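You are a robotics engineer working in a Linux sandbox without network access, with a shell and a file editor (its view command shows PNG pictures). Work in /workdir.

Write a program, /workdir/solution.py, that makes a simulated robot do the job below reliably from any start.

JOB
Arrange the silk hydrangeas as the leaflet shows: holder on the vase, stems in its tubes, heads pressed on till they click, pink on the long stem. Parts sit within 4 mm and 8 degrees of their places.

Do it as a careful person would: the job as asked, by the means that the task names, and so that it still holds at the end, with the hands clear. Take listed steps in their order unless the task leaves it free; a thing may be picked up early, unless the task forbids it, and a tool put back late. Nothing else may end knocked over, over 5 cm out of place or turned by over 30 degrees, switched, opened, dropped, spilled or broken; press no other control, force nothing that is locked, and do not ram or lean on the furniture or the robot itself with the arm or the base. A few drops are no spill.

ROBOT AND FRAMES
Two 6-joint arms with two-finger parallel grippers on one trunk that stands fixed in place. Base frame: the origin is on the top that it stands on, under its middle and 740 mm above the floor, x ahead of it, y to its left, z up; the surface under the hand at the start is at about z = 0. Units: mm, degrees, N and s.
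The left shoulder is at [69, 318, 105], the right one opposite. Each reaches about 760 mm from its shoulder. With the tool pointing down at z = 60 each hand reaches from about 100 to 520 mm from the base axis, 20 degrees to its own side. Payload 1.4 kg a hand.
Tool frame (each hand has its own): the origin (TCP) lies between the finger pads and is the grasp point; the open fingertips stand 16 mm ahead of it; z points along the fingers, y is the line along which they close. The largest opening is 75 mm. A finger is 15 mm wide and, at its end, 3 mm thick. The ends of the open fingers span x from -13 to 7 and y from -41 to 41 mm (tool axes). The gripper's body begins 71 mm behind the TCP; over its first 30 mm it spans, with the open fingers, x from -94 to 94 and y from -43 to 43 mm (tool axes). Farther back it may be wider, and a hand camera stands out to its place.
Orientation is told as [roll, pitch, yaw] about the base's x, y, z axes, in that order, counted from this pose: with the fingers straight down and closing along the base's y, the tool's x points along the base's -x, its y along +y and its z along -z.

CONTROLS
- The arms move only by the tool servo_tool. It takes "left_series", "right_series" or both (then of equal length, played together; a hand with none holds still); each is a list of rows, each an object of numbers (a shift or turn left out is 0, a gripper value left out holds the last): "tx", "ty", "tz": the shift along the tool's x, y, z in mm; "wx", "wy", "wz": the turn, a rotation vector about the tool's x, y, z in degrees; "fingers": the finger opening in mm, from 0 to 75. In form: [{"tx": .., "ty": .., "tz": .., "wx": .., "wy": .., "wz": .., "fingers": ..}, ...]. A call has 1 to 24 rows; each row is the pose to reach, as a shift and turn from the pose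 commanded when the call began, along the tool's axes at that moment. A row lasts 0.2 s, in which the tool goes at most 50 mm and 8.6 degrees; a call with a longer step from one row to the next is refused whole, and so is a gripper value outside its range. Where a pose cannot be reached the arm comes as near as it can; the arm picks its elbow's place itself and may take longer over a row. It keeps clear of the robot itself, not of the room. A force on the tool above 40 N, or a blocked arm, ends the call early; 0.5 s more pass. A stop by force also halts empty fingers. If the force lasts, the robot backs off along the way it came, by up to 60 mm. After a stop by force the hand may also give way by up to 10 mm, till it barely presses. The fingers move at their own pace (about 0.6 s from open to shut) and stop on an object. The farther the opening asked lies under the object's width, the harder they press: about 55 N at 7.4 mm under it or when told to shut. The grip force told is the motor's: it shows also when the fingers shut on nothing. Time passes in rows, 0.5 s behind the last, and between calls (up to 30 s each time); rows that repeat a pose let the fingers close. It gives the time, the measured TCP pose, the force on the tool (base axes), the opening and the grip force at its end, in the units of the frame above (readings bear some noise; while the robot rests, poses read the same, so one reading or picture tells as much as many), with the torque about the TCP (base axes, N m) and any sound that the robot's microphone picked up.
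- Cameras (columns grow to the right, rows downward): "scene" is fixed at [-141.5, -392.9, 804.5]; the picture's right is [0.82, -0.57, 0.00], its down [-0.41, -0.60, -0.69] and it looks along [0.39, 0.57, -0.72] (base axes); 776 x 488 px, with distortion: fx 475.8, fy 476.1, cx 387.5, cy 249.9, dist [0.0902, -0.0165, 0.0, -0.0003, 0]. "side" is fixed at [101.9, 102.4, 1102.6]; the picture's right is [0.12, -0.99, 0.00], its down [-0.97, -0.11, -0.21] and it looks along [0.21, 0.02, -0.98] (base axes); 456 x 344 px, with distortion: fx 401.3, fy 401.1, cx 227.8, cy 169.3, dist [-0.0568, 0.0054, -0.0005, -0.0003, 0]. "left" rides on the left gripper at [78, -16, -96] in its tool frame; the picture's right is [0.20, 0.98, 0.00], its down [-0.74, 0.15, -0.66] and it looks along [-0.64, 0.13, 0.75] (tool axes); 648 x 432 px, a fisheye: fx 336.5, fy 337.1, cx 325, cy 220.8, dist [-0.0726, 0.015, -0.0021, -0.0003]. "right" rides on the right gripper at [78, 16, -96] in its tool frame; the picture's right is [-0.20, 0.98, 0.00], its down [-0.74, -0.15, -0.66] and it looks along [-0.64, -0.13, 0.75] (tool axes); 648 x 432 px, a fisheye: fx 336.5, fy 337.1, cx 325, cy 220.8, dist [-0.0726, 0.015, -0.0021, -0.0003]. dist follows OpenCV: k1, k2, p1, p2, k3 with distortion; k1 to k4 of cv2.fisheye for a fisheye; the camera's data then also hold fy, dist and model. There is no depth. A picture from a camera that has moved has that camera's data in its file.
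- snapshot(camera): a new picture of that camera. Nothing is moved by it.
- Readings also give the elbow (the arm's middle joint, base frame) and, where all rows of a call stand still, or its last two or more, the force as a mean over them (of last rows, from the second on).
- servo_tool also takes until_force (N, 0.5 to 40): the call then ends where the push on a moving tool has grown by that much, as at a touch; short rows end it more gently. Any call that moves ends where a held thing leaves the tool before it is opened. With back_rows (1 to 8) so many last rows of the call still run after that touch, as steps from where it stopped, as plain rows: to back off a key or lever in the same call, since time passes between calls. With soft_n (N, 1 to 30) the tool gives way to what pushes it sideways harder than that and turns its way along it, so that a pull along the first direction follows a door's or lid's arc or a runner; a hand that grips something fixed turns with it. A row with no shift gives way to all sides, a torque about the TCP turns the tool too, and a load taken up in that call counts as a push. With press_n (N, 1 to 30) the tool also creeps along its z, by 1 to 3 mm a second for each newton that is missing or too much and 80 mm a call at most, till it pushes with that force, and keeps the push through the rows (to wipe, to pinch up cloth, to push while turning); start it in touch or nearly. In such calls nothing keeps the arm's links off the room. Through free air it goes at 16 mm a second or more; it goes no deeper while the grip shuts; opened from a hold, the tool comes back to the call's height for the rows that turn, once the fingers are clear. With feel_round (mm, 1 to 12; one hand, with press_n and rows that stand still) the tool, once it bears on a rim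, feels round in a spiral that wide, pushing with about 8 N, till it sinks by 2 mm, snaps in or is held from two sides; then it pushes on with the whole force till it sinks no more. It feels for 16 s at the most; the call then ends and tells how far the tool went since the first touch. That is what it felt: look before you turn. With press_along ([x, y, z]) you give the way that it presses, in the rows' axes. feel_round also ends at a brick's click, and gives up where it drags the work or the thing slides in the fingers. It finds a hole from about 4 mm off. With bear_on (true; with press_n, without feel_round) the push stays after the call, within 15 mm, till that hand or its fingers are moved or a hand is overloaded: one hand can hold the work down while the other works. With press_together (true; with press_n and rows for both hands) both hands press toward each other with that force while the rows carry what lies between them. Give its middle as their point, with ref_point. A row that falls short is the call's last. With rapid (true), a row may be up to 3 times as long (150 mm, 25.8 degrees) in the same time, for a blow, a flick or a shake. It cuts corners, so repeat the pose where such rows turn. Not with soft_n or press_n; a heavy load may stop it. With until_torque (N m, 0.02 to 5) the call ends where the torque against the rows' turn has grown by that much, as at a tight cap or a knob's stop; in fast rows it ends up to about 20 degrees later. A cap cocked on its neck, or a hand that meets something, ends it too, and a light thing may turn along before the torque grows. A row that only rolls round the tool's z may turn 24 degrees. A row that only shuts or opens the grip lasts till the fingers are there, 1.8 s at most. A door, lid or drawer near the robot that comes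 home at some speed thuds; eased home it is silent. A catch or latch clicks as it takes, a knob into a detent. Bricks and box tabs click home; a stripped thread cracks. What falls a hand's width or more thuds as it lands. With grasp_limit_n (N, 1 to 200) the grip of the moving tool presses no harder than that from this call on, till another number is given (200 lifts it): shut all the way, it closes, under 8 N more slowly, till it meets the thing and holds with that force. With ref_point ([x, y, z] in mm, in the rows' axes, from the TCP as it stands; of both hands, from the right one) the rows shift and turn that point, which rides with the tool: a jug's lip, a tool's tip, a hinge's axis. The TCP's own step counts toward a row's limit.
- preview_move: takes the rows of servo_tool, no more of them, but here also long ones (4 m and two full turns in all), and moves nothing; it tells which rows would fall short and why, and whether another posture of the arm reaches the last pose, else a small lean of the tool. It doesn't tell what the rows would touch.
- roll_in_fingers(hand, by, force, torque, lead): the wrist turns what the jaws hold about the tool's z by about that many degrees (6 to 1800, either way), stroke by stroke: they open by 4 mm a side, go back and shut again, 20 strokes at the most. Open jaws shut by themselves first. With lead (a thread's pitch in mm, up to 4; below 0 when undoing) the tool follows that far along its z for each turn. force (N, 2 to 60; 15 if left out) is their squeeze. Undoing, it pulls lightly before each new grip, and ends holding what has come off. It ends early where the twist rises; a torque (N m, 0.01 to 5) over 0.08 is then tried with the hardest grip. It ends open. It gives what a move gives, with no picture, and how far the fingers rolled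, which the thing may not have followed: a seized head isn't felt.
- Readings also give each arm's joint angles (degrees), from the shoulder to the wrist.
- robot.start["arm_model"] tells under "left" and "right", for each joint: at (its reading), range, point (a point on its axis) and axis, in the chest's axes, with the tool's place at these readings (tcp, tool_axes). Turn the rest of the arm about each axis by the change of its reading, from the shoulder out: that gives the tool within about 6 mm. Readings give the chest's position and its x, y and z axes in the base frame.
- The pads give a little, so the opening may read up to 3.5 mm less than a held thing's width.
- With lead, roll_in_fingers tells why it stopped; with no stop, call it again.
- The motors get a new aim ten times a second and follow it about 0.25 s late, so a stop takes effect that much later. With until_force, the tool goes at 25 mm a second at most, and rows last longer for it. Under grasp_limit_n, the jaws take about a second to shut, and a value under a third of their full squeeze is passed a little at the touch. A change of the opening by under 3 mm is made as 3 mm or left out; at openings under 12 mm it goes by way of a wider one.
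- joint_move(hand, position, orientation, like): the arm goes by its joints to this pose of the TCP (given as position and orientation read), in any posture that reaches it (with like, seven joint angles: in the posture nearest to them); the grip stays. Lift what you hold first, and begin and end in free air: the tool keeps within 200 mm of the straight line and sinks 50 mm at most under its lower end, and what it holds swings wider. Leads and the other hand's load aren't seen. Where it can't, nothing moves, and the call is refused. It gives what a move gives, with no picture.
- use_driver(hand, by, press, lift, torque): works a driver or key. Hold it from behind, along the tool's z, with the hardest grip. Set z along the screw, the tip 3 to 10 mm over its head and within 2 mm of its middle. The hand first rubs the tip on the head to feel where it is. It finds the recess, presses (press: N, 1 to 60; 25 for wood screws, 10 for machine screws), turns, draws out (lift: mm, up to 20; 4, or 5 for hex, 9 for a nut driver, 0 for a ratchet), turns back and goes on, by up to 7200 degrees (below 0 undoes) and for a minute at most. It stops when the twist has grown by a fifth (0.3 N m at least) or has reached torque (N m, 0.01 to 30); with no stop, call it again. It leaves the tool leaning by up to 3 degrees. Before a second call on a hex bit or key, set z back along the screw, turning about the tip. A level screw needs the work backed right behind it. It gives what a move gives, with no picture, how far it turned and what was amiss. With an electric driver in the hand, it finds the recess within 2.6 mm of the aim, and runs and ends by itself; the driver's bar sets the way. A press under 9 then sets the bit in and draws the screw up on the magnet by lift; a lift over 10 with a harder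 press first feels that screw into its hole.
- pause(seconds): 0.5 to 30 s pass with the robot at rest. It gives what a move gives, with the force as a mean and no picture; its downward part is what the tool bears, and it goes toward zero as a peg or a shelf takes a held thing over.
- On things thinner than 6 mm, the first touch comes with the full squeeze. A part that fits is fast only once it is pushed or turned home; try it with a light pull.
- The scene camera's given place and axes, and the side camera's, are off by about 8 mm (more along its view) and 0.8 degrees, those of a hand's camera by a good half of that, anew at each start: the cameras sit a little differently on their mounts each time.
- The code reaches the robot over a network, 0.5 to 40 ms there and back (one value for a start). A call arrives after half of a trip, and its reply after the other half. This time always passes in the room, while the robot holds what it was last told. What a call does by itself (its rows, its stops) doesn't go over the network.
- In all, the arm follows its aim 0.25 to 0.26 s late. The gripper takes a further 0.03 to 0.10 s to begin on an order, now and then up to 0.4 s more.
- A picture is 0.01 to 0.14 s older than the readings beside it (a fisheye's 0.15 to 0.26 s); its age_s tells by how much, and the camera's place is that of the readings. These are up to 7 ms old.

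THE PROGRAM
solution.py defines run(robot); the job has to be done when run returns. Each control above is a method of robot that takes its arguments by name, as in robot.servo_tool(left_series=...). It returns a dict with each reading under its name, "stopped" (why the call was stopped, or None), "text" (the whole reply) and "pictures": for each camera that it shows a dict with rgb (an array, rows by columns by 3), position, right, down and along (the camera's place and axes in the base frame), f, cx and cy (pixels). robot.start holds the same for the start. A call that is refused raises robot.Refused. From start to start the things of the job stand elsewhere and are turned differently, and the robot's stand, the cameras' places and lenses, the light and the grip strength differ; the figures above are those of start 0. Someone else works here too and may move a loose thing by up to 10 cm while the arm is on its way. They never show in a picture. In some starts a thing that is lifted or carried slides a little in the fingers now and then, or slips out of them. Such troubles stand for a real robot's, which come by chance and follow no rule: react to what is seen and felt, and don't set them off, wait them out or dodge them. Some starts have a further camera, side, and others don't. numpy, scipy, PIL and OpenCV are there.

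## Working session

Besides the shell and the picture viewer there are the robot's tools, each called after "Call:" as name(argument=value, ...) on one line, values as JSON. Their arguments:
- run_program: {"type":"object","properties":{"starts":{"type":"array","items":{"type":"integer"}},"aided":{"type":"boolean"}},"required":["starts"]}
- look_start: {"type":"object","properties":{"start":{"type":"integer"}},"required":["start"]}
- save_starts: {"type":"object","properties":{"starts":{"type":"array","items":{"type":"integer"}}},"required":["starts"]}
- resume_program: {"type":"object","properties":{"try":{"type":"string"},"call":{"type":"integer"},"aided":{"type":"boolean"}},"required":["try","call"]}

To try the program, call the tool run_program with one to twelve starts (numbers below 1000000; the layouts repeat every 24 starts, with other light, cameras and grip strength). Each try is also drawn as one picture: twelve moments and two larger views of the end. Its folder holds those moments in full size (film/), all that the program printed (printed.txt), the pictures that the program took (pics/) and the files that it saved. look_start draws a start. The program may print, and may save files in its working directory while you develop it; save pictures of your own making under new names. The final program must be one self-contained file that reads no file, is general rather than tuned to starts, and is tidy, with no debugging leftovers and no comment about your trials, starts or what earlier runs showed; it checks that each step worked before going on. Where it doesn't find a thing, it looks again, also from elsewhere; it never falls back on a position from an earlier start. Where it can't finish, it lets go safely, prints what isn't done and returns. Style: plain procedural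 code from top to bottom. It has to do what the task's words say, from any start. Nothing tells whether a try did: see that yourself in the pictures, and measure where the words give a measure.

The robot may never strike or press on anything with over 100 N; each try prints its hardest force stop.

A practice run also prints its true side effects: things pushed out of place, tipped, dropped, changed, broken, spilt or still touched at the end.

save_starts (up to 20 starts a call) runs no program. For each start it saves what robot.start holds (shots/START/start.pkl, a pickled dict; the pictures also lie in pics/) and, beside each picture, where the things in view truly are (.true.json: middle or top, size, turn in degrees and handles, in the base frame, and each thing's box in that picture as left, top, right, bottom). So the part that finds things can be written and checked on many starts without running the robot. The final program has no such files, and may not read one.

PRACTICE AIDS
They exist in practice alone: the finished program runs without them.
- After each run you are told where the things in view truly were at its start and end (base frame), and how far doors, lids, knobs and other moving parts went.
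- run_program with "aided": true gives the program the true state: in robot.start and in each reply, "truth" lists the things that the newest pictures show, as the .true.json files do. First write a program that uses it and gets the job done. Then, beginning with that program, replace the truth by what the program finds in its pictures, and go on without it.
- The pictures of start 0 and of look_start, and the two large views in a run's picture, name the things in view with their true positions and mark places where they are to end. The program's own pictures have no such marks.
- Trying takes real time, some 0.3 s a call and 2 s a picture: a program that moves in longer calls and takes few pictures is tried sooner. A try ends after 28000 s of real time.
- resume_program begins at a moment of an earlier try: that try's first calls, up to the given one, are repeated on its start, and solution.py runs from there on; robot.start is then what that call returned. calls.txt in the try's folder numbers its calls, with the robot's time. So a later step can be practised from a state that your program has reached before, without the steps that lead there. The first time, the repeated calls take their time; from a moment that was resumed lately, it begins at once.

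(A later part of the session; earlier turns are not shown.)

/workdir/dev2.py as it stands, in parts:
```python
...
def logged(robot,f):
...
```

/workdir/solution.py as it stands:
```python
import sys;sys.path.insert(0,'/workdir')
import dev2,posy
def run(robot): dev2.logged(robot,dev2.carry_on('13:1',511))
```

```bash
cd /workdir; cat src/50_path.py src/60_survey.py src/65_look.py
```

```text
# ---------------------------------------------------------------- free ways

FLOOR = 10.0  # just over the boards that the parts come on
REST, PARK = np.array([(0.0, -5, 100, 60, 0, 0), (25, -45, 120, 75, 0, 0)])


def surroundings(arm, skip=(), partner=True):
    """Balls for all that the arm has to keep off, but for the table and the leaflet."""
    balls = [MAST_BALLS, world.sockets]
    balls += [balls_of(part) for part in known_parts()
              if part is not arm.held and not any(part is s for s in skip)]
    if partner:
        balls += [arm_balls(other(arm), true_joints(other(arm)), other(arm).width), other(arm).claim]
    return np.vstack(balls)


def floor():
    """The height that the hands keep above; it is greater while a part's place is unknown."""
    return FLOOR if len(known_parts()) == 8 else 112.0


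def leaflet_gaps(balls):
    """The leaflet counts as a wedge behind its sloping face."""
    across, _, off = np.moveaxis(carry(inv(world.leaflet.pose), balls[..., :3]), -1, 0)
    outside = np.stack([off, abs(across) - world.leaflet.half_width, balls[..., 2] - world.leaflet.top], -1)
    return norm(np.maximum(outside, 0), axis=-1) + np.minimum(outside.max(-1), 0) - balls[..., 3]


def clearances(arm, q, width, around, lowest, load=None):
    """At each posture, the free distances from the floor, the leaflet and the arm's own trunk, and from the
    balls around for the trunk, the rest of the arm and the load. Fingertips may come 10 mm nearer to the floor."""
    balls = arm_balls(arm, q, width)
    limbs, trunk = balls[..., :-TRUNK_COUNT, :], balls[..., -TRUNK_COUNT:, :]
    held = carry_balls(tool_at(arm, q), np.zeros((0, 4)) if load is None else load)
    moving = np.concatenate([limbs, held], -2)
    hand = np.concatenate([limbs[..., :-len(WRIST_BALLS) - len(FORE_BALLS), :], held], -2)
    height = moving[..., 2] - moving[..., 3] - lowest
    height[..., :10] += 10
    free = (height, leaflet_gaps(moving), gaps(hand, trunk) - 8,
            gaps(trunk, around) + 30, gaps(limbs, around), gaps(held, around))
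    return np.stack([each.min(-1, initial=999) for each in free], -1)


def load_of(arm):
    return None if arm.held is None else carry_balls(arm.held.pose, arm.held.kind.balls)


def find_way(arm, goal, margin=22.0):
    """Corners of a high, free way in joint space; near its ends it may keep as little room as they have."""
    start, around, load = true_joints(arm), surroundings(arm), load_of(arm)
    weights = np.array([7, 7, 6, 4, 3.5, 2.5])
    ends = clearances(arm, np.array([start, goal]), arm.width, around, floor(), load) - 2
    heights, best, found = tool_at(arm, np.array([start, goal]))[:, 2, 3] - 12, None, 0
    for attempt in range(900):
        shares = np.sort(dice.uniform(0, 1, min(attempt, 1 + attempt % 2)))[:, None]
        reach = min(0.15 + attempt / 150, 1) * np.array([20, 25, 25, 35, 25, 30])
        vias = start + shares * (goal - start) + reach * (dice.normal(size=(len(shares), 6)) - [0, .6, 0, .3, 0, 0])
        corners = np.vstack([start, np.clip(vias, LOWEST + 4, HIGHEST - 4), goal])
        along = np.r_[0, np.cumsum(norm(np.diff(corners, axis=0) * weights, axis=1) + 1e-6)]
        if best is not None and along[-1] > best[0]:
            found += 0.1
        else:
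            for spacing in (90, 12):
                marks = np.linspace(0, along[-1], int(along[-1] / spacing) + 3)
                way = np.stack([np.interp(marks, along, column) for column in corners.T], 1)
                gone = np.c_[marks, along[-1] - marks]
                if (np.any(tool_at(arm, way)[:, 2, 3] < (heights + 0.25 * gone).min(1).clip(0, 140))
                        or np.any(clearances(arm, way, arm.width, around, floor(), load)
                                  < (ends + 0.08 * gone[..., None]).min(1).clip(None, margin))):
                    break
            else:
                best, found = (along[-1], corners[1:]), found + (1 if attempt else 9)
        if found >= 3:
            break


def follow(arm, way, settle=4):
    sweep(arm, way, 32.0 if arm.held is None else 24.0, settle)


def travel(arm, goal, settle=4):
    way = None if np.isnan(goal).any() else find_way(arm, goal)
    if way is None:
        raise Setback(f"the {arm.name} arm has no free way")
    follow(arm, way, settle)


def mirrored(arm, q):
    return q * [arm.side, 1, 1, 1, arm.side, arm.side]


def park(arm):
    if abs(true_joints(arm) - mirrored(arm, PARK)).max() > 4:
        travel(arm, mirrored(arm, PARK), settle=0)


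def make_room(arm, postures):
    """Keeps the other arm off some postures of this one. Returns whether it could stay where it is."""
    idle, claim = other(arm), arm_balls(arm, postures, arm.width + 20).reshape(-1, 4)
    stays = gaps(arm_balls(idle, true_joints(idle), idle.width), claim).min() > 17
    if not stays:
        park(idle)
    arm.claim = claim
    return stays


# ---------------------------------------------------------------- fine moves

JOINT_SETS = np.arange(1, 64)[:, None] >> np.arange(6) & 1
FIRMEST = 27  # newtons


def errors_and_slopes(arm, grip, goal):
    """How far a frame that rides with the tool is off its goal, and how each joint changes that."""
    errors = to_step(inv(goal) @ tool_at(arm, true_joints(arm) + 0.01 * np.eye(7, 6, -1)) @ grip)
    return errors[0], (errors[1:] - errors[0]) / 0.01


def nudge(arm, grip, goal, weights):
    """One step against friction. As each joint lands a little off, only those that are worth it move."""
    errors, slopes = (weights * x for x in errors_and_slopes(arm, grip, goal))
    options = JOINT_SETS[:, :, None] * slopes
    moves = -np.linalg.solve(options @ options.swapaxes(1, 2) + 0.08 * np.eye(6), options @ errors[:, None])[..., 0]
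    left = errors + moves @ slopes
    move = moves[np.argmin(dot(left, left) + JOINT_SETS @ (0.12 ** 2 * dot(slopes, slopes)))]
    way, start, q = np.sign(move), arm.q, true_joints(arm) + move
    slot = (way > 0).astype(int), np.arange(6)
    lag = arm.droop + np.where(way == 0, 0.7 * (arm.sent - start - arm.droop), arm.lag[slot])
    motors = np.where(way == 0, start, q - misreading(arm.calibration, q, way))
    shares = np.linspace(0, 1, 2 + int(abs(move).max()))[:, None]
    send(arm, list(start + lag + shares * (motors - start)) + [motors + lag])
    short = abs(way) * (motors - arm.q)
    arm.lag[slot] = np.clip(arm.lag[slot] + 0.2 * short.clip(-0.3, 0.3), LAG[slot] - 0.4, LAG[slot] + 0.4)
    arm.droop = np.clip(arm.droop + 0.7 * (short - short.clip(-0.25, 0.25)), -1.5, 1.5)


def creep(arm, grip, goal, pace=10.0, within=1.2):
    """Brings a frame that rides with the tool straight to its goal, minding the way across its z the most.

    Returns how far it has stayed off.
    """
    start = tool_of(arm) @ grip
    whole, weights = to_step(inv(start) @ goal), np.array([1, 1, 0.45, 0.5, 0.5, 0.25])
    count = int(max(norm(whole[:3]), 2 * norm(whole[3:])) / pace) + 1
    for k in range(1, count + 1):
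        stage = start @ from_step(whole * k / count)
        for _ in range(5):
            nudge(arm, grip, stage, weights)
            off = to_step(inv(stage) @ tool_of(arm) @ grip)
            if norm(off * weights) < (within if k == count else within + 0.2 * pace):
                break
        else:
            if norm(off[:3]) > 3:
                break
    return to_step(inv(goal) @ tool_of(arm) @ grip)


def press(arm, point, direction):
    """Gives ever firmer pushes at a point of the tool, until one is heard to click.

    The joints give unequally, so each is led by its share of the load, and what strays aside is taken back.
    """
    line = frame(carry(tool_of(arm), point[None])[0], direction, heading(0))
    grip, base, lead = inv(tool_of(arm)) @ line, arm.q, lead_for(arm.q, point, direction)
    slopes, resting = errors_and_slopes(arm, grip, line)[1], 0
    make_room(arm, true_joints(arm) + np.outer([0, 0.5, 1], FIRMEST * lead))
    for force in range(3, FIRMEST + 1, 3):
        before, resting = resting, min(force, 9)
        loads = np.r_[before:force:1.5, force, force, force:resting:-3, resting]
        send(arm, np.clip(base + loads[:, None] * lead, LOWEST, HIGHEST))
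        off = to_step(inv(line) @ tool_of(arm) @ grip)
        if arm.held.clicked or norm(off[:2]) > 8 or off[2] > 9 + 0.5 * force:
            break
        base = base - np.linalg.solve(slopes.T, off * [0.5, 0.5, 0, 0.3, 0.3, 0.3])
    send(arm, np.linspace(arm.sent, arm.q, 6)[1:])


# ---------------------------------------------------------------- the first look round

ROUND = np.array([  # postures of the left arm that cover its side of the table and work every joint
    (30, 25, 65, 65, -25, -100), (65, 0, 110, 65, 45, -105), (45, -30, 115, 80, 10, 35), (70, -5, 90, 80, 0, 80),
    (55, 20, 65, 80, 5, 85), (35, 30, 55, 50, 15, 70), (50, -5, 120, 15, 35, 85), (-20, -5, 120, 20, 40, 100),
    (-35, -30, 95, 80, 5, 70), (-60, -20, 125, 75, -40, 75), (-60, -15, 135, 0, -30, 55), (-40, 25, 55, 80, 5, -50),
    (-20, 15, 55, 80, -20, -30), (-45, 0, 115, 20, -45, -85), (-60, -25, 100, 70, -10, -85),
    (-50, -20, 130, 30, 20, -95), REST])


def set_up(robot):
    """Until the table has been seen, the hands stay high and well short of where a leaflet may stand."""
    world.robot, world.arms = robot, [new_arm("left"), new_arm("right")]
    world.parts, world.sockets = [], np.zeros((0, 4))
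    world.leaflet = Record(pose=frame([435, 0, 0], heading(180, 34), [0, -1, 0]), half_width=999, top=300)
    take_readings(robot.start)


def look_round():
    for arm in world.arms:
        sweep(arm, [np.r_[arm.q[0], REST[1:]]])
        hold(arm, 1, fingers=0)
        travel(arm, REST)
    views = []
    for arm in world.arms:
        for posture in ROUND:
            travel(arm, mirrored(arm, posture))
            views.append(snapshot(arm))
        arm.sample = views[-1]
    return views


# ---------------------------------------------------------------- taking a closer look

def viewpoints(arm, points, axis, eyes, nearest):
    """Postures and their costs, best first, from which a hand with shut fingers sees the points well:
    from near, across the axis, and from another side than the given eyes do."""
    count, middle = 3000, points.mean(0)
    ways = heading(dice.uniform(0, 360, count), dice.uniform(0, 75, count))
    ranges = nearest * dice.uniform(1, 1.7, count) ** 2
    cameras = (frame(middle + ways * ranges[:, None], -ways, dice.normal(size=(count, 3)))
               @ spin("x", dice.uniform(-22, 0, count)) @ spin("y", dice.uniform(-25, 25, count)))
    q = joints_for(arm, cameras @ inv(arm.mount @ from_step(arm.calibration[3])))
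    pixels = project(arm.sample, carry(arm.sample.camera @ inv(cameras), points))
    good = (leeway(arm, q) > 5) & pick(cv2.erode(np.uint8(arm.sample.clear), np.ones((41, 41))), pixels).all(1)
    q, ways, ranges, cameras = q[good], ways[good], ranges[good], cameras[good]
    known = 0.1 * np.eye(3) + sum((np.eye(3) - np.outer(unit(eye - middle), unit(eye - middle)))
                                  * (200 / norm(eye - middle)) ** 2 for eye in eyes)
    blur = inv(known + (np.eye(3) - ways[:, :, None] * ways[:, None]) * (200 / ranges[:, None, None]) ** 2)
    costs = np.sqrt(np.trace(blur, axis1=1, axis2=2)) + ranges / 200 + 2 * (ways @ axis) ** 4
    costs += abs(q - true_joints(arm)).max(1) / 250
    around = surroundings(arm)
    best = np.argsort(costs)[:300]
    costs[best] += 3 * np.mean([hidden(cameras[best, :3, 3], point, [], around) for point in points], 0)
    best = best[clearances(arm, q[best], 0, around, floor()).min(1) > 24]
    return sorted(((costs[k], arm, q[k]) for k in best), key=lambda option: option[0])


def look(arms, points, axis=np.zeros(3), views=(), nearest=140):
    """Takes a picture of the points that adds the most to the given ones, with one of the arms."""
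    eyes = [view.camera[:3, 3] for view in views]
    options = [option for arm in arms for option in viewpoints(arm, points, axis, eyes, nearest)[:4]]
    for _, arm, q in sorted(options, key=lambda option: option[0]):
        if arm.width > 2:
            hold(arm, 1, fingers=0)
        way = find_way(arm, q)
        if way is not None:
            follow(arm, way)
            return snapshot(arm)
    raise Setback("no hand gets a clear view")


def free_arms():
    return [arm for arm in world.arms if arm.held is None]


def look_at(part, count=2):
    """New pictures of a part, from different sides."""
    kind, pose, views = part.kind, pose_of(part), []
    points = carry(pose, kind.sights)
    for _ in range(count):
        views.append(look(free_arms(), points, pose[:3, 2] * (0.3 if kind is VASE else 1), views, 160))
    return views


def lose(part):
    """Notes that a part is no longer where it was thought to be."""
    part.place = core_of(part)
    if part.arm is not None:
        part.arm.held = None
    part.pose = part.arm = None


def locate(part):
    """Looks at a loose part. If it is not where it was, looks round there, and then all over the table."""
    views = [] if part.pose is None else look_at(part)
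    if views and confirm(part, views):
        return
    if views:
        lose(part)
    cells = MAP[::10, ::10].reshape(-1, 3)
    cells = dice.permutation(cells[on_table(cells, 60) & (cells[:, 0] > 150) & (cells[:, 0] < 560)])
    distances, seen = 0 if part.place is None else norm(cells - part.place * [1, 1, 0], axis=1), np.zeros(len(cells))
    for attempt in range(10):
        spot = cells[np.argmin(seen + distances / 250)]
        seen += norm(cells - spot, axis=1) < 140
        for _ in range(2):
            views = views[-7:] + [look(free_arms(), spot + ring(6, 80, 20, 0)[:, :3], views=views[-1:], nearest=250)]
        if search(part, views, part.place if attempt < 3 else None) > 0.25 and confirm(part, look_at(part)):
            return
        part.pose = None
    raise Setback(f"the {part.kind.name} is not to be seen")


def locate_vase():
    """Once the holder is on the vase, the two and all that is in them can only have been moved as one."""
    vase, holder = world.parts[:2]
    if not holder.done:
        return locate(vase)
    if confirm(holder, look_at(holder), 8):
        return
    posy = [(part, inv(vase.pose) @ part.pose) for part in world.parts if part.done or part is vase]
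    whole = Record(balls=np.vstack([carry_balls(pose, part.kind.balls) for part, pose in posy]), core=VASE.core,
                   colours=np.concatenate([part.kind.colours for part, _ in posy]), colour=PURPLE, bulk=VASE.bulk,
                   freedom=(1, 1, 0, 0, 0, 1))
    views, place = [], vase.pose
    for _ in range(3):
        views.append(look(free_arms(), carry(place, ring(6, 110, 0, 0)[:, :3]), views=views, nearest=280))
    for part, _ in posy:
        part.pose = None
    guesses = place @ from_step(dice.uniform(-1, 1, (600, 6)) * [110, 110, 0, 0, 0, 40])
    found, score = best_pose(whole, guesses, evidence(vase, views), 12)
    for part, pose in posy:
        part.pose = (found if score > 0.2 else place) @ pose


def take_stock(survey):
    """Calibrates the arms, finds the leaflet, the table and all parts, and tells the stems apart."""
    find_leaflet(calibrate(survey))
    map_table(survey)
    for kind in (VASE, HOLDER, PINK_HEAD, WHITE_HEAD, WHITE_HEAD, SHORT_STEM, SHORT_STEM, SHORT_STEM):
        part = Record(kind=kind, pose=None, place=None, arm=None, clicked=False, done=False)
        world.parts.append(part)
        if search(part, survey) < 0.28:
            part.pose = None
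        elif kind is VASE:
            measure([part], showing(part.pose[:3, 3], survey), 3)
            level(part, survey)
    survey.clear()
    for part in world.parts:
        if part.pose is None:
            locate(part)
    stems, lengths = world.parts[-3:], []
    for stem in stems:
        locate(stem)
        top = carry_balls(stem.pose, np.array([(0, 0, z, 3) for z in range(106, 130, 5)]))
        views = [look(free_arms(), top[:, :3], stem.pose[:3, 2], stem.views)] + stem.views
        lengths.append(agreement(LONG_STEM, top, LONG_STEM.colours[:5], evidence(stem, views), 1.5))
    stems[np.argmax(lengths)].kind = LONG_STEM
```

```bash
cd /workdir; cat src/70_plan.py src/80_handle.py src/90_run.py
```

```text
# ---------------------------------------------------------------- choosing how to hold a part

STAND_OFF, APPROACH = 60.0, 22.0  # of the hand from a part, and of a part from the mouth of its place


def grips(kind, pose, count):
    """Random poses of a kind in the tool's axes, and what speaks against each."""
    roll, lean, twist, aside = dice.uniform(0, 360, count), dice.uniform(-100, 100, count), 0, np.ones(count)
    if is_head(kind):
        held, depth, twist = shift(z=BLOOM), np.zeros(count), dice.uniform(-70, 70, count)
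        costs = (twist / 60) ** 2
    elif kind is HOLDER:
        held, depth, costs = dice.choice(TUBES, count) @ shift(z=-9), dice.uniform(2, 8, count), 0
    else:
        along, depth = dice.uniform(58, min(kind.length - 20, 100), count), dice.uniform(3, 10, count)
        held, aside, costs = shift(z=along), dice.uniform(-3, 4, count), (along - 60) / 40
        costs += 1.5 * (lean > -55) * (lean < 25) * (kind.length - along < 50)  # the collar lies between the pads
        level = np.degrees(np.arctan2(pose[2, 1], pose[2, 0])) + 180 * (roll > 180) + dice.normal(0, 5, count)
        roll = np.where(dice.random(count) < 0.3, level, roll)
    tools = held @ spin("z", roll) @ spin("y", 180 + lean) @ spin("z", twist) @ shift(aside)
    tips = carry_balls(pose @ tools, hand_balls(world.arms[0], kind.opening)[:10])
    sunk = ground_under(kind, pose) - (tips[..., 2] - tips[..., 3]).min(1)
    depth = np.maximum(depth, (sunk - 0.5) / np.maximum(-(pose @ tools)[:, 2, 2], 0.2))
    costs += np.where(depth < 14, ((depth - 4) / 7) ** 2 + ((aside - 1) / 5) ** 2, np.inf)
    return inv(tools @ shift(z=-depth)), costs


def ground_under(kind, pose):
    balls = carry_balls(pose, kind.balls)
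    return np.minimum((balls[..., 2] - balls[..., 3]).min(-1), FLOOR)


def seats(part, count):
    """Random poses in which the part sits in its place, and what speaks against each."""
    seat = part.support.pose @ part.seat
    if is_head(part.kind):
        tilts = dice.uniform(0, 5, count) * (dice.random(count) < 0.5)
        turns = spin("z", dice.uniform(0, 360, (2, count)))
        return seat @ turns[0] @ spin("y", tilts) @ turns[1], (tilts / 3) ** 2
    if part.kind is HOLDER:  # one tube leans away from the robot, as in the leaflet
        turns = dice.normal(size=count) * 20
        seat = frame(seat[:3, 3], seat[:3, 2], heading(0)) @ spin("z", 120 * dice.integers(3, size=count))
        return seat @ spin("z", turns), (turns / 12) ** 2
    anyhow = dice.random(count) < 0.3  # the leaves point outward, or else the stem is turned afterwards
    turns = np.where(anyhow, dice.uniform(-180, 180, count), 0)
    return seat @ spin("z", turns), anyhow * (5 + abs(turns) / 60)


def resting_places(part, count):
    """Random poses just above free spots of the table, in which the part would stay."""
    spots = np.c_[dice.uniform(170, 480, 3000), dice.uniform(-550, 550, 3000), np.full(3000, 30), np.zeros(3000)]
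    spots = spots[on_table(spots[:, :3], 70) & (gaps(spots, surroundings(world.arms[0], [part], False)) > 65)]
    spots = dice.choice(spots[:, :3], count)
    turns = spin("z", dice.uniform(0, 360, (2, count)))
    poses = turns[0] @ (spin("y", 64) @ turns[1] if is_head(part.kind) else spin("y", part.kind.lean))
    balls = carry_balls(poses, part.kind.balls)
    spots[:, 2] = FLOOR - (balls[..., 2] - balls[..., 3]).min(1)
    spots[:, :2] -= carry(poses, part.kind.core[None, :3])[:, 0, :2]
    return lifted(poses, spots), norm(spots - core_of(part), axis=1) / 300


def way_out(pose):
    """A part that stands, perhaps in or on another, goes along its axis; one that lies goes straight up."""
    return np.where(pose[..., 2:3, 2] > 0.85, pose[..., :3, 2], UP)


def stations(grip, pose, rise):
    """The tool's poses at a part, drawn back from it, and with the part raised."""
    tool = pose @ inv(grip)
    return np.stack([tool, tool @ shift(z=-STAND_OFF), lifted(tool, rise * way_out(pose))], -3)


def room_at(arm, part, pose, q):
    """The least free distance for taking or leaving a part at a pose, with the arm at its stations."""
    q, around = np.concatenate([q, (q[:, :1] + q[:, 1:2]) / 2], 1), surroundings(arm, [part], partner=False)
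    return clearances(arm, q, part.kind.opening, around, ground_under(part.kind, pose)[:, None, None] + 6).min((1, 2))


def room_in_hand(arm, kind, grip):
    """The least free distance between a part and the open hand that comes to take it."""
    own = carry_balls(grip, kind.balls)
    room = np.min([gaps(hand_balls(arm, kind.opening) - [0, 0, back, 0], own).min(-1) for back in (0, 12, 25)], 0)
    fits = gaps(hand_balls(arm, kind.thickness + 9), own).min(-1) > -1
    return np.where(fits & (gaps(hand_balls(arm, 0) - [0, 0, STAND_OFF, 0], own).min(-1) > 6), room + 3, -1)


def reach(arm, kind, grip, pose):
    """The joint angles at the stations, and their least distance from a limit."""
    q = joints_for(arm, stations(grip, pose, kind.depth + APPROACH))
    return q, leeway(arm, q).min(1)


def choose(part, pose, goals, goal_costs, strict=3.0):
    """The best arm, grip and goal for a part that lies at a pose, or that is held if the pose is None."""
    kind, count, best = part.kind, len(goals), None
    for arm in world.arms if pose is not None else [part.arm]:
        grip, costs, ends = np.broadcast_to(part.pose, goals.shape), goal_costs, [goals]
        if pose is not None:
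            grip, costs = grips(kind, pose, count)
            usable = np.flatnonzero((reach(arm, kind, grip, pose)[1] > strict) & (costs < np.inf))
            if len(usable) == 0:
                continue
            picks = dice.choice(usable, count)
            grip, costs, ends = grip[picks], costs[picks] + goal_costs, [goals, np.broadcast_to(pose, goals.shape)]
        q, free = zip(*(reach(arm, kind, grip, end) for end in ends))
        free = np.min(free, 0)
        if is_head(kind):  # a push leads the joints' commands on
            lead = lead_for(q[0][:, 0], grip[:, :3, 3], -goals[:, :3, 2])
            free, costs = np.minimum(free, leeway(arm, q[0][:, 0] + 18 * lead) + 3), costs + dot(lead, lead) / 2
        costs = costs + 8 / (free.clip(0) + 1) + 0.6 * (grip[:, 0, 3] < 0)
        order = np.argsort(np.where(free > strict, costs, np.inf))[:np.sum(free > strict)]
        order = order[(np.arange(len(order)) < 500) | (dice.random(len(order)) * len(order) < 2000)]
        neighbours = surroundings(arm, [part, part.support], partner=False)
        for batch in (order[k:k + 100] for k in range(0, len(order), 100)):
            if best is not None and costs[batch[0]] + 1.2 > best.cost:
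                break
            rooms = [room_at(arm, part, end[batch], joints[batch]) for end, joints in zip(ends, q)]
            rooms.append(gaps(carry_balls(goals[batch], kind.balls), neighbours).min(1))
            rooms += [] if pose is None else [room_in_hand(arm, kind, grip[batch])]
            totals = costs[batch] + sum(np.where(room > 0.6 * strict, 6 / (1 + room.clip(0)), np.inf) for room in rooms)
            if totals.min() < (np.inf if best is None else best.cost):
                k = batch[totals.argmin()]
                best = Record(arm=arm, grip=grip[k], goal=goals[k], cost=totals.min())
    return best


def stopover(part):
    """A plan to lay the part down so that it can be taken from there to its place."""
    for _ in range(12):
        plan = choose(part, part.pose if part.arm is None else None, *resting_places(part, 1500))
        if plan is not None and choose(part, plan.goal, *seats(part, 8000)) is not None:
            return plan
    raise Setback(f"no grip brings the {part.kind.name} to its place")


# ---------------------------------------------------------------- taking a part and leaving it

def draw_back(arm, opening):
    """Opens the fingers and takes them straight away from what lay between them."""
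    part = arm.held
    if part is not None:
        part.pose, part.arm, arm.held = pose_of(part), None, None
    hold(arm, 2, fingers=opening)
    arm.droop = np.zeros(6)
    creep(arm, np.eye(4), tool_of(arm) @ shift(z=-STAND_OFF), 15, 3)


def take(part, plan):
    """Shuts the fingers on a part, after looking once more that it is still there."""
    arm, kind = plan.arm, part.kind
    park(other(arm))
    travel(arm, joints_for(arm, part.pose @ inv(plan.grip) @ shift(z=-STAND_OFF)))
    hold(arm, 2, fingers=kind.opening)
    view = snapshot(arm)
    if coverage(part, evidence(part, [view])) < 0.5 or not confirm(part, part.views + [view], 1):
        raise Setback(f"the {kind.name} has moved")
    try:
        if norm(creep(arm, np.eye(4), part.pose @ inv(plan.grip))[:3]) < 3:
            hold(arm, 3, fingers=0, grasp_limit_n=kind.squeeze)
        if not 0.45 * kind.thickness < arm.width < 1.2 * kind.thickness + 2:
            raise Setback(f"the fingers missed the {kind.name}")
    except Setback:
        draw_back(arm, kind.opening)
        raise
    if upright(part):  # a head's peg stays behind
        world.sockets = np.vstack([world.sockets, (*part.pose[:2, 3], 22, 8)])
    part.pose, part.arm, arm.held = inv(tool_of(arm)) @ part.pose, arm, part


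def slipped(part):
    return part.arm.width < 0.3 * part.kind.thickness


def see_in_hand(part):
    """Looks how a part lies in the fingers; with the other hand as well if it has slid."""
    views = [snapshot(part.arm)]
    if slipped(part) or not (confirm(part, views, 1.5) or confirm(part, views + look_at(part), 12)):
        raise Setback(f"the {part.kind.name} has slipped in the fingers")


def lift(part):
    """Raises a gripped part clear of what it rested on."""
    pose = pose_of(part)
    creep(part.arm, part.pose, lifted(pose, (part.kind.depth + APPROACH) * way_out(pose)), 6, 2)
    see_in_hand(part)


def lay_down(part, plan):
    arm = part.arm
    park(other(arm))
    travel(arm, joints_for(arm, stations(part.pose, plan.goal, part.kind.depth + APPROACH)[2]))
    see_in_hand(part)
    creep(arm, part.pose, plan.goal)
    draw_back(arm, part.kind.opening)


# ---------------------------------------------------------------- putting a part in its place

def sight(part, watching=False):
    """Measures a part together with its support, from two sides. A hand may be watching already."""
    entry = part.support.pose @ part.seat @ shift(z=part.kind.depth)
    points = carry(entry, np.outer([-20, 0, 15, 40], UP))
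    views = [snapshot(other(part.arm))] if watching else []
    while len(views) < 2:
        views.append(look(free_arms(), points, entry[:3, 2], views))
    if part.arm is not None:
        views.append(snapshot(part.arm))
    for each in (part, part.support):
        if not any(confirm(each, views, reach) and each.fit > 0.35 for reach in (1.5 if watching else 4, 12)):
            raise Setback(f"the {each.kind.name} is not where it should be")
    measure([part, part.support], views, 1.5)


def misfit(part):
    """How far a part is off its place: sideways, lengthways, in tilt and, for a stem, in turn."""
    pose = inv(part.support.pose @ part.seat) @ pose_of(part)
    turn = np.degrees(np.arctan2(pose[1, 0], pose[0, 0])) if part.kind.colour == GREEN else 0
    return np.array([norm(pose[:2, 3]), abs(pose[2, 3]), angle(pose[:3, 2], UP), abs(turn)])


def line_up(part, turn):
    """Brings a held part just over the mouth of its place. Returns the pose that it is to go on to."""
    arm, kind, watching = part.arm, part.kind, False
    for attempt in range(6):
        sight(part, watching)
        goal = part.support.pose @ part.seat @ turn
        if choose(part, None, goal[None], np.zeros(1), 0.5) is None:
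            raise Setback(f"the {kind.name} lies badly in the fingers")
        watching = make_room(arm, joints_for(arm, stations(part.pose, goal, kind.depth + APPROACH)))
        off = to_step(inv(goal @ shift(z=kind.depth + 5)) @ pose_of(part))
        left = creep(arm, part.pose, goal @ shift(z=kind.depth + 5), 10, 0.8)
        if norm(off[:2]) < 2 and abs(off[2]) < 4 and norm(off[3:5]) < 3 + attempt and norm(left[:2]) < 1.5:
            return goal
    raise Setback(f"the {kind.name} does not line up")


def press_on(head):
    """Pushes toward the middle of the vase's foot, so that the vase cannot tip."""
    sight(head)
    if np.any(misfit(head)[:2] > [3.5, 8.5]):
        raise Setback(f"the {head.kind.name} has missed the pin")
    foot = world.parts[0].pose[:3, 3] - VASE_HEIGHT * UP
    press(head.arm, head.pose[:3, 3], unit(foot - pose_of(head)[:3, 3]))
    if not head.clicked:
        raise Setback(f"the {head.kind.name} did not click")


def put_in(part, plan):
    """A head is pressed on. The others are let go just short of their place, and settle into it."""
    arm, kind = part.arm, part.kind
    q = joints_for(arm, stations(part.pose, plan.goal, kind.depth + APPROACH))
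    park(other(arm))
    travel(arm, q[2])
    make_room(arm, q)
    above = tool_of(arm)
    try:
        goal = line_up(part, inv(part.support.pose @ part.seat) @ plan.goal)
        left = creep(arm, part.pose, goal @ shift(z=8 if kind.colour == GREEN else 4), 3, 0.9)
        if left[2] > 0.4 * kind.depth:
            raise Setback(f"the {kind.name} does not go in")
        if is_head(kind):
            press_on(part)
    except Setback:
        if not part.clicked:
            creep(arm, part.pose, pose_of(part) @ shift(z=(inv(pose_of(part)) @ above @ part.pose)[2, 3]), 6, 2)
            raise
    draw_back(arm, kind.opening)


# ---------------------------------------------------------------- the job

def take_breath():
    """Lets both arms come to rest, and notes what is no longer in the fingers."""
    for arm in world.arms:
        arm.claim = np.zeros((0, 4))
        hold(arm)
        if arm.held is not None and slipped(arm.held):
            lose(arm.held)


def sits_right(part):
    """Whether a part that should be at its place is seen to be there."""
    if part.arm is not None or part.pose is None or misfit(part)[:2].max() > 20:
        return False
    sight(part)
    return np.all(misfit(part) <= part.kind.limits)


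def install(part, support, seat):
    """Works at one part until it is seen to sit in its place."""
    part.support, part.seat, part.done, upset = support, seat, False, False
    for _ in range(9):
        try:
            take_breath()
            if upset:
                locate_vase()
                if part.arm is None:
                    locate(part)
            upset = False
            if sits_right(part):
                part.done = True
                return
            if part.clicked:
                raise Setback(f"the {part.kind.name} has clicked but is not seen to sit right")
            if part.arm is None:
                locate(part)
                take(part, choose(part, part.pose, *seats(part, 20000)) or stopover(part))
                lift(part)
            plan = choose(part, None, *seats(part, 3000), 2.0)
            if plan is None:
                lay_down(part, stopover(part))
            else:
                put_in(part, plan)
        except Setback as setback:
            print(f"Trying again: {setback}.")
            upset = True
    raise Setback(f"the {part.kind.name} does not get into its place")


def arrange():
    vase, holder, *heads = world.parts[:5]
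    stems = sorted(world.parts[5:], key=lambda stem: -stem.kind.length)
    locate_vase()
    install(holder, vase, np.eye(4))
    tubes = TUBES[np.argsort(-(holder.pose @ TUBES)[:, 0, 3])]
    for stem, tube in list(zip(stems, tubes)) * 2:  # a later stem may have brushed an earlier one
        install(stem, holder, tube @ shift(z=-TUBE_DEPTH))
    for head, stem in zip(heads, stems):
        install(head, stem, shift(z=stem.kind.length - PIN))


def clear_hands():
    """Lays down what is still held and draws both arms back."""
    for arm in world.arms * 2:
        try:
            take_breath()
            plan = arm.held and choose(arm.held, None, *resting_places(arm.held, 5000), 1.0)
            if plan:
                lay_down(arm.held, plan)
            park(arm)
        except Setback as setback:
            print(f"While clearing the hands: {setback}.")


def run(robot):
    set_up(robot)
    try:
        take_stock(look_round())
        arrange()
    except Setback as setback:
        print(f"Giving up: {setback}.")
    clear_hands()
    left = [part.kind.name for part in world.parts[1:] if not part.done] if world.parts else ["all parts"]
    print("Not in place: " + ", ".join(left) + "." if left else "The posy is finished.")
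```

```bash
cd /workdir; cat dev2.py tr.sh ed.py build.py t13.py t27.py; ls runs | tail -30
```

```text
"tracing wrapper for development runs"
import os;os.environ['OMP_NUM_THREADS']='1';os.environ['OPENBLAS_NUM_THREADS']='1'
import pickle,time,sys,traceback,copy,resource,numpy as np,cv2
cv2.setNumThreads(1)
import posy as P
np.set_printoptions(precision=1,suppress=True,linewidth=200)
W=P.world;trace=open('trace.txt','w',buffering=1);events=[];depth=[0];state=P.Record(t=0,calls=0,pics=0,truth=None)
def say(*a): print('%5.0f %4d'%(state.t,state.calls),'  '*depth[0]+' '.join(map(str,a)),file=trace)
class Logger:
    def __init__(s,robot): s.r=robot;s.start=robot.start;s.Refused=robot.Refused;s.log=[];s.spent=0
    def __getattr__(s,name):
        def f(**k):
            t=time.time();r=getattr(s.r,name)(**k);s.spent+=time.time()-t;state.calls+=1;state.t=r.get('t',state.t)
            rr=dict(r);rr['pictures']={c:{a:b for a,b in v.items() if a!='rgb'} for c,v in r.get('pictures',{}).items()}
            s.log.append((name,k,rr,[a.sent for a in W.arms]))
            if name=='servo_tool' and sys._getframe(2).f_code.co_name=='press': h=next(iter(k))[:-7];say('push',np.array(r[h+'_position']),np.array(r[h+'_force']))
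            if name=='snapshot': state.pics+=1;state.truth=r.get('truth')
            if r.get('stopped') or any(w in r['text'] for w in ('heard','out of reach')): say('!!',r.get('stopped'),'|',' '.join(l for l in r['text'].split('\n') if not l.startswith(('left','right','chest','t:','stops so')))[:300])
            return r
        return f
def brief(x):
    if isinstance(x,P.Record):
        if hasattr(x,'kind'): return '<%s %d>'%(x.kind.name,[p is x for p in W.parts].index(True))
        if hasattr(x,'mount'): return x.name
        if hasattr(x,'rgb'): return 'v%d%s'%(x.number,x.arm.name[0])
        if hasattr(x,'grip'): return 'plan(%s cost %.1f grip %s)'%(x.arm.name,x.cost,P.to_step(x.grip))
    if isinstance(x,np.ndarray): return str(x) if x.size<8 else '.'
    if isinstance(x,(list,tuple)): return '['+' '.join(map(brief,x))+']' if len(x)<6 else '[..]'
    if isinstance(x,(float,np.floating)): return '%.2f'%x
    return str(x)
def where(p):
    if p.pose is None: return 'none'
    T=P.pose_of(p);return '%s az %.0f tilt %.1f%s'%(T[:3,3],np.degrees(np.arctan2(T[1,2],T[0,2])),P.angle(T[:3,2],P.UP),'')
def keep(name,parts,views):
    events.append(dict(name=name,t=state.t,call=state.calls,parts=[[p is x for p in W.parts].index(True) for x in parts],kinds=[p.kind.name for p in W.parts],held=[p.arm and p.arm.name for p in W.parts],truth=state.truth,
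        views=[dict(number=v.number,arm=v.arm.name,camera=v.camera,lens=v.lens,focal=v.focal,centre=v.centre,states=copy.deepcopy(v.states),poses=[None if p.pose is None else P.pose_of(p,v) for p in W.parts]) for v in views]))
def wrap(name,enter=False,after=None):
    if not hasattr(P,name): return
    f=getattr(P,name)
    def g(*a,**k):
        if enter: say(name,*map(brief,a));depth[0]+=1
        t=time.process_time();before=[p.pose for p in W.parts] if hasattr(W,'parts') else []
        try: r=f(*a,**k)
        except P.Setback as e:
            say(name,'SETBACK',e);raise
        finally: depth[0]-=enter
        extra=after(r,a,before) if after else ''
        t=time.process_time()-t
        if extra is not None and (not enter or r is not None or extra): say(name,*(() if enter else [brief(x) for x in a if brief(x)!='.']),'' if r is None else '-> '+brief(r),extra,'(%.0fs)'%t if t>1.5 else '')
        return r
    setattr(P,name,g)
def moved(p,before):
    b=before[[q is p for q in W.parts].index(True)]
    return where(p)+('' if b is None or p.pose is None else ' moved %s'%P.to_step(np.linalg.inv(b)@p.pose))
def a_snap(r,a,b): r.number=state.calls
def a_confirm(r,a,b): keep('confirm',[a[0]],a[1]);return ' '.join(notes)+' => '+moved(a[0],b)+(notes.clear() or '')
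notes=[]
def a_like(r,a,b): notes.append('(fit %.2f cov %.2f)'%(getattr(a[0],'fit',0),r))
def a_measure(r,a,b):
    if len(a[0])<2: return None
    keep('measure',a[0],a[1]);return ' ; '.join(moved(p,b)+' fit %.2f'%p.fit for p in a[0])
def a_hold(r,a,b):
    if depth[0]>1 and len(a)>1: say('hold',a[0].name,'width %.1f'%a[0].width)
def install_hooks():
    wrap('snapshot',after=a_snap);wrap('confirm',after=a_confirm);wrap('coverage',after=a_like);wrap('measure',after=a_measure);wrap('hold',after=a_hold)
    wrap('search',after=lambda r,a,b:where(a[0]));wrap('creep',after=lambda r,a,b:'F %s'%a[0].force);wrap('misfit')
    wrap('choose');wrap('lose');wrap('make_room',after=lambda r,a,b:None if r else 'PARKED');wrap('press');wrap('find_way',after=lambda r,a,b:'NO WAY' if r is None else None)
    for n in 'take_stock install locate take lift lay_down put_in line_up sight press_on draw_back stopover locate_vase clear_hands'.split(): wrap(n,True)
def checkpoint(name):
    r=W.robot;W.robot=None
    saved=[(p,getattr(p,'views',[])) for p in W.parts]
    for p,_ in saved: p.views=[]
    pickle.dump((W,P.dice.bit_generator.state,state.calls),open(f'ck_{name}.pkl','wb'));W.robot=r;say('checkpoint',name)
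    for p,v in saved: p.views=v
def restore(path,robot):
    w,d,state.calls=pickle.load(open(path,'rb'));W.__dict__.update(w.__dict__);W.robot=robot;P.dice.bit_generator.state=d
    kinds={k.name:k for k in (P.VASE,P.HOLDER,P.LONG_STEM,P.SHORT_STEM,P.PINK_HEAD,P.WHITE_HEAD)}
    for p in W.parts: p.kind=kinds[p.kind.name];p.__dict__.setdefault('place',None);p.__dict__.setdefault('clicked',False)
def logged(robot,f):
    install_hooks();L=Logger(robot);t0=time.time();inner=P.install
    def install(part,*a):
        checkpoint([p is part for p in W.parts].index(True))
        try: return inner(part,*a)
        finally: save()
    def save(): pickle.dump(L.log,open('log.pkl','wb'));pickle.dump(events,open('events.pkl','wb'))
    P.install=install
    try: f(L)
    except P.Setback as e: print("GAVE UP",e)
    except Exception: traceback.print_exc(file=sys.stdout,limit=-3)
    finally:
        save();print('calls',state.calls,'pics',state.pics,'real %.0f robot %.0f cpu %.0f mem %d'%(time.time()-t0,L.spent,time.process_time(),resource.getrusage(0).ru_maxrss/1e3))
def resume(robot,spec,call):
    "the world as it was after a call of an earlier whole run"
    import glob,ev
    run=ev.folder(spec);L=ev.log(run);first=int(open(run+'/first.txt').read()) if os.path.exists(run+'/first.txt') else 0
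    cks=[(int(l.split()[1]),l.split()[-1]) for l in open(run+'/trace.txt') if ' checkpoint ' in l and int(l.split()[1])<=call]
    path=f'{run}/ck_{cks[-1][1]}.pkl' if cks else open(run+'/from.txt').read();restore(path,robot);at=state.calls
    open('from.txt','w').write(path);open('first.txt','w').write(str(call))
    for n,k,r,s in L[max(at-first,0):call-first]:
        if 'left_position' in r: P.take_readings(r)
    if call>at:
        for a,s in zip(W.arms,L[call-first][3]): a.sent=s
        e=[e for e in ev.events(run) if e['call']<=call][-1];v=e['views'][-1]
        for p,T,h in zip(W.parts,v['poses'],e['held']):
            p.pose,p.arm=T,None
            if h: p.arm=W.arms[h=='right'];p.arm.held=p;p.pose=np.linalg.inv(v['states'][h].tool)@T
    state.calls=call
def carry_on(spec,call):
    "a program that goes on from a checkpoint"
    def go(robot):
        resume(robot,spec,call);inner=P.install;P.install=lambda part,*a:None if part.done else inner(part,*a)
        P.set_up=P.take_stock=lambda *a:None;P.look_round=lambda:None;P.run(robot)
    return go
#!/bin/bash
# tr.sh RUN:START FROMCALL TOCALL
d=$(python -c "
import glob;n,s='$1'.split(':');print([f for f in glob.glob('/workdir/runs/%03d_*'%int(n)) if f.split('start')[1].split('_')[0]==s][0])")
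awk -v a=${2:-0} -v b=${3:-99999} '$2>=a && $2<=b' $d/trace.txt | cut -c7- | sed -E 's/ +/ /g; s/\[ /[/g; s/ \]/]/g; s/(short|long) stem/stem/g; s/ head / /g' | grep -v -E "(line_up|put_in|install|take|sight) SETBACK" | cut -c1-${4:-230}
def sub(f,a,b,n=1):
    s=open('/workdir/src/'+f).read();assert a in s,(f,a);open('/workdir/src/'+f,'w').write(s.replace(a,b) if n==0 else s.replace(a,b,n))
def swap(f,name,new):
    "replace a top-level function"
    import re
    s=open('/workdir/src/'+f).read();m=re.search(r'^def %s\(.*?(?=^\S|\Z)'%name,s,re.S|re.M) ;a=m.start()
    m2=re.compile(r'\n\n\n(?=\S|\Z)').search(s,a);b=m2.end() if m2 else len(s)
    open('/workdir/src/'+f,'w').write(s[:a]+(new.strip('\n')+'\n\n\n' if new else '')+s[b:])
import glob
open('/workdir/posy.py','w').write(''.join(open(f).read() for f in sorted(glob.glob('/workdir/src/*.py'))))
"offline planning on the truth-like layouts of the surveys"
import os;os.environ['OMP_NUM_THREADS']='1';os.environ['OPENBLAS_NUM_THREADS']='1'
import dev,tools,sys,pickle,time
from posy import *
def layout(s):
    R=type('R',(),{})();R.start=tools.start(s);set_up(R);T=tools.truth(s);P={}
    world.table=np.full(MAP.shape[:2],200.);world.table[(abs(MAP[...,1]-60)>560)]=0
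    for t in T:
        c=np.array(t['centre']);n=t['name']
        if n=='leaflet': world.leaflet=Record(pose=frame(c-[15,0,0],heading(t['yaw']-90,31),heading(t['yaw'])),half_width=228,top=272)
        if 'board' in n and t['size'][2]>30:
            world.sockets=np.array([(*(c+spin('z',t['yaw']+90)[:3,:3]@[x,y,0])[:2],z,11) for x,y in ((-50,-48),(-50,72),(70,-12)) for z in (14,25)])
        k={'posy vase':VASE,'stem holder':HOLDER,'long flower stem':LONG_STEM,'short flower stem':SHORT_STEM,'hydrangea head':WHITE_HEAD}.get(n)
        if k is None: continue
        if 'flower' in n:
            up=-1 if 65<t['tilt']<100 else 1
            pose=shift(*c)@spin('z',t['yaw'])@spin('y',t['tilt'])@spin('z',90-90*up)@shift(-19.5,0,-k.length/2)
        else: pose=shift(*c)@spin('z',t['yaw'])@spin('y',t['tilt'])@shift(z={'v':40,'h':-17.5,'w':-35.5}[k.name[0]])
        b=carry_balls(pose,k.balls);low=(b[:,2]-b[:,3]).min()
        if 'flower' in n and not -1<low<9: pose[2,3]-=low
        p=Record(kind=k,pose=pose,arm=None,support=None);world.parts.append(p);P.setdefault(k.name,[]).append(p)
    return P
for s in map(int,sys.argv[1:]):
    P=layout(s);out=[];t0=time.time()
    if len(world.parts)<8: print(s,'missing');continue
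    def do(p,sup,seat):
        p.support,p.seat=sup,seat;plan=choose(p,p.pose,*seats(p,20000));tag=''
        if plan is None:
            try: st=stopover(p);p.pose=st.goal;plan=choose(p,p.pose,*seats(p,20000));tag='*'
            except Setback: pass
        if plan is None: out.append('FAIL');p.pose=sup.pose@seat;return
        if 'stem' in p.kind.name and plan is not None and abs(to_step(inv(sup.pose@seat)@plan.goal)[5])>6:
            tag+='T%.0f'%to_step(inv(sup.pose@seat)@plan.goal)[5];p.pose=plan.goal;plan=choose(p,p.pose,*seats(p,20000));tag+='>%.0f'%to_step(inv(sup.pose@seat)@plan.goal)[5]
        out.append('%s%s %.1f/%3d'%(tag,plan.arm.name[0],plan.cost,np.degrees(np.arctan2(plan.grip[0,2],-plan.grip[2,2]))));p.pose=plan.goal
        if 'stem' in p.kind.name: p.pose=sup.pose@seat@shift(z=15)@spin('y',4)@shift(z=-15)
        if 'head' in p.kind.name:
            q=joints_for(plan.arm,stations(plan.grip,plan.goal,32.5));lead=lead_for(q[0],plan.grip[:3,3],-plan.goal[:3,2]);out[-1]+=' f%.0f,%.0f t%.0f'%(leeway(plan.arm,q).min(),leeway(plan.arm,q[0]+18*lead),angle(plan.goal[:3,2],sup.pose[:3,2]))
    H=P['holder'][0];do(H,P['vase'][0],np.eye(4))
    order=np.argsort(-(H.pose@TUBES)[:,0,3]);st=P['long stem']+P['short stem']
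    for p,k in zip(st,order): do(p,H,TUBES[k]@shift(z=-TUBE_DEPTH))
    for h,p in zip(P['white head'],st): do(h,p,shift(z=p.kind.length-PIN))
    print(s,P['vase'][0].pose[:2,3],' | '.join(out),'%.0fs'%(time.time()-t0),flush=True)
import sys;args=sys.argv[1:];sys.argv=sys.argv[:1]
from t13 import *
np.set_printoptions(precision=0,suppress=True,linewidth=200)
for s in map(int,args):
    P=layout(s);H=P['holder'][0];H.support,H.seat=P['vase'][0],np.eye(4);H.pose=choose(H,H.pose,*seats(H,20000)).goal
    order=np.argsort(-(H.pose@TUBES)[:,0,3]);st=P['long stem']+P['short stem']
    print(s,H.pose[:2,3],[(p.pose[:3,3],round(angle(p.pose[:3,2],UP)),round(np.degrees(np.arctan2(p.pose[1,2],p.pose[0,2])))) for p in st])
    for p,k in zip(st,order): p.support,p.seat=H,TUBES[k]@shift(z=-TUBE_DEPTH)
    for p in st[:2]: p.pose=H.pose@p.seat@shift(z=15)@spin('y',4)@shift(z=-15)
    p=st[2];print('tube az',np.degrees(np.arctan2((H.pose@p.seat)[1,2],(H.pose@p.seat)[0,2])))
    for arm in world.arms:
        n=6000;goals,gc=seats(p,n);grip,c=grips(p.kind,p.pose,n);ok=[]
        for end in (np.broadcast_to(p.pose,goals.shape),goals):
            q=joints_for(arm,stations(grip,end,52));free=leeway(arm,q).min(1)>3;room=np.zeros(n,bool)
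            i=np.flatnonzero(free&(c<np.inf))
            for b in range(0,len(i),100): j=i[b:b+100];room[j]=room_at(arm,p,end[j],q[j])>1.8
            ok+=[free,room]
        hand=np.concatenate([room_in_hand(arm,p.kind,grip[b:b+200])>1.8 for b in range(0,n,200)])
        lean=np.degrees(np.arctan2(grip[:,0,2],-grip[:,2,2]))
        print(arm.name,'finite',(c<np.inf).sum(),'hand',hand.sum(),[int((o&hand).sum()) for o in ok],'both',(ok[1]&ok[3]&hand).sum())
        for o in (ok[1],ok[2],ok[3]): print('   ',np.histogram(lean[o&hand],np.arange(-100,101,20))[0])
        end=np.broadcast_to(p.pose,goals.shape);q=joints_for(arm,stations(grip,end,52));i=np.flatnonzero((leeway(arm,q).min(1)>3)&(c<np.inf))[:200]
        if len(i):
            C=clearances(arm,q[i],26,surroundings(arm,[p],False),ground_under(p.kind,p.pose)+7).min(1);print('   pick',len(i),np.percentile(C,[10,50,90],axis=0).T.tolist(),ground_under(p.kind,p.pose))
009_start10
009_start11
009_start2
009_start3
009_start5
009_start6
009_start7
009_start8
010_start0
010_start2
010_start5
011_start0
011_start1
011_start2
012_start0
012_start1
012_start2
012_start4
013_start0
013_start1
013_start2
013_start7
014_start0
015_start1
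016_start1
017_start0
018_start0
019_start0
020_start1
021_start1
```

```bash
cd /workdir; python build.py; cat > dev_solution.py <<'E'
import sys;sys.path.insert(0,'/workdir')
import dev2,posy
def run(robot): dev2.logged(robot,posy.run)
E
cp dev_solution.py solution.py; ./tr.sh 21:1 756 2000 | head -60
```

```text
 756 confirm <white 4> [v751l v755l v756r] 4 -> True (fit 0.85 cov 0.92) => [375.98 -102.77 198.03] az -117 tilt 20.3 moved [2.27 0.41 -1.97 0.78 -1.39 -0.01] 
 756 confirm <stem 6> [v751l v755l v756r] 4 -> True (fit 0.79 cov 0.94) => [387.2 -66.34 95.] az -117 tilt 19.9 moved [-0.23 -0.89 0.75 0.07 0.11 1.38] 
 756 measure [<white 4> <stem 6>] [v751l v755l v756r] 1.50 [375.91 -102.63 198.] az -113 tilt 20.8 moved [0.04 0.15 -0.06 1.26 -0. 0.01] fit 0.82 ; [387.13 -66.26 95.06] az -117 tilt 19.9 moved [-0.06 -0.09 0.05 0.03 0.03 -0.] fit
 756 choose <white 4> None [0.] 0.50 -> plan(right cost 0.7 grip [18.62 0.46 37.59 2.68 -149.51 -0.06]) 
 758 creep right 10 0.80 -> [0.37 -0.05 1.02 0.75 0.69 -0.03] F [3.3 0.5 0.9] 
 758 sight <white 4> True
 764 confirm <white 4> [v759l v763l v764r] 1.50 -> True (fit 0.82 cov 0.88) => [370.52 -98.13 192.82] az -115 tilt 18.4 moved [-0.12 -0.55 0.89 -0.69 0.8 -0.] 
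 764 confirm <stem 6> [v759l v763l v764r] 1.50 -> True (fit 0.80 cov 0.97) => [386.98 -66.85 94.56] az -117 tilt 19.8 moved [0.73 0.16 -0.27 -0.04 -0.16 0.58] 
 764 measure [<white 4> <stem 6>] [v759l v763l v764r] 1.50 [370.48 -97.93 192.87] az -113 tilt 18.6 moved [0.13 0.17 0. 0.79 0.05 -0.02] fit 0.75 ; [386.87 -66.95 94.62] az -117 tilt 19.8 moved [0.11 -0.05 0.11 0.01 -0.01 -0.] fit
 764 choose <white 4> None [0.] 0.50 -> plan(right cost 0.7 grip [18.18 0.07 36.82 2.74 -148.66 0.07]) 
 769 creep right 10 0.80 -> [-0. -0.04 0.75 0.82 1.56 -0.34] F [-0.2 -0.8 -0.5] 
 769 line_up -> . (8s)
 779 creep right 3 0.90 -> [0.04 -0.15 0.13 1.08 1.36 1.3] F [1.3 1.7 0.7] 
 779 press_on <white 4>
 779 sight <white 4>
 785 confirm <white 4> [v782l v784l v785r] 4 -> True (fit 0.69 cov 0.88) => [372.89 -94.79 180.25] az -116 tilt 18.0 moved [0.08 -0.22 -0.31 -1.11 0.4 0.01] 
 785 confirm <stem 6> [v782l v784l v785r] 4 -> True (fit 0.83 cov 0.96) => [387.58 -66.6 95.13] az -117 tilt 20.0 moved [-0.78 0.45 0.26 -0.02 0.23 -0.9] 
 785 measure [<white 4> <stem 6>] [v782l v784l v785r] 1.50 [372.77 -95.02 180.45] az -116 tilt 17.4 moved [-0.18 -0.04 0.27 -0.29 0.55 0.02] fit 0.69 ; [387.34 -66.97 94.88] az -117 tilt 19.8 moved [0.5 -0.02 -0.08 0.03 -0.24 0.] 
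 785 misfit <white 4> -> [0.86 3.71 2.35 0.] 
 786 push [370.5 -113.4 219.4] [-2. -0.6 0.6]
 787 push [370.4 -112.8 218.5] [2.1 0. 6.]
 788 push [370.1 -112.6 217.2] [0.2 -0.7 6.]
 789 push [370.1 -112.5 217.] [-0.3 -1.3 8.5]
 790 push [370. -112.5 216.9] [-2.6 -1.9 8.4]
 791 push [369.7 -112.8 215.6] [-1.5 -3.6 8.5]
 791 !! None | heard: snap
 792 push [370.1 -112.4 217.2] [-1.8 -1.2 -0.6]
 792 press right [18.29 -0.18 36.8] [0.11 0.22 -0.97] 
 792 draw_back right 75
 793 hold right width 75.0
 798 creep right 15 3 -> [-0.63 0.96 1.11 0.58 -0.18 1.58] F [-0.3 1. -3.6] 
 800 misfit <white 4> -> [2.63 0.26 2.82 0.] 
 800 sight <white 4>
 801 hold right width 0.0
 806 confirm <white 4> [v803r v806l] 4 -> True (fit 0.71 cov 0.89) => [374.51 -92.86 177.87] az -115 tilt 17.7 moved [3.48 -0.47 0.8 0.36 -0.63 -1.28] 
 806 confirm <stem 6> [v803r v806l] 4 -> True (fit 0.67 cov 0.93) => [388.82 -65.17 93.22] az -118 tilt 19.9 moved [-1.61 0.43 -2.33 0.17 0.17 3.55] 
 806 measure [<white 4> <stem 6>] [v803r v806l] 1.50 [374.73 -92.53 177.39] az -117 tilt 18.6 moved [0.23 0.01 -0.57 -0.36 -1.08 -0.01] fit 0.69 ; [388.95 -65.26 93.09] az -118 tilt 19.9 moved [0.07 0.15 -0.12 0.05 -0.04 -0.] fit 
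 806 misfit <white 4> -> [0.27 2.24 1.28 0.] 
 806 clear_hands
```

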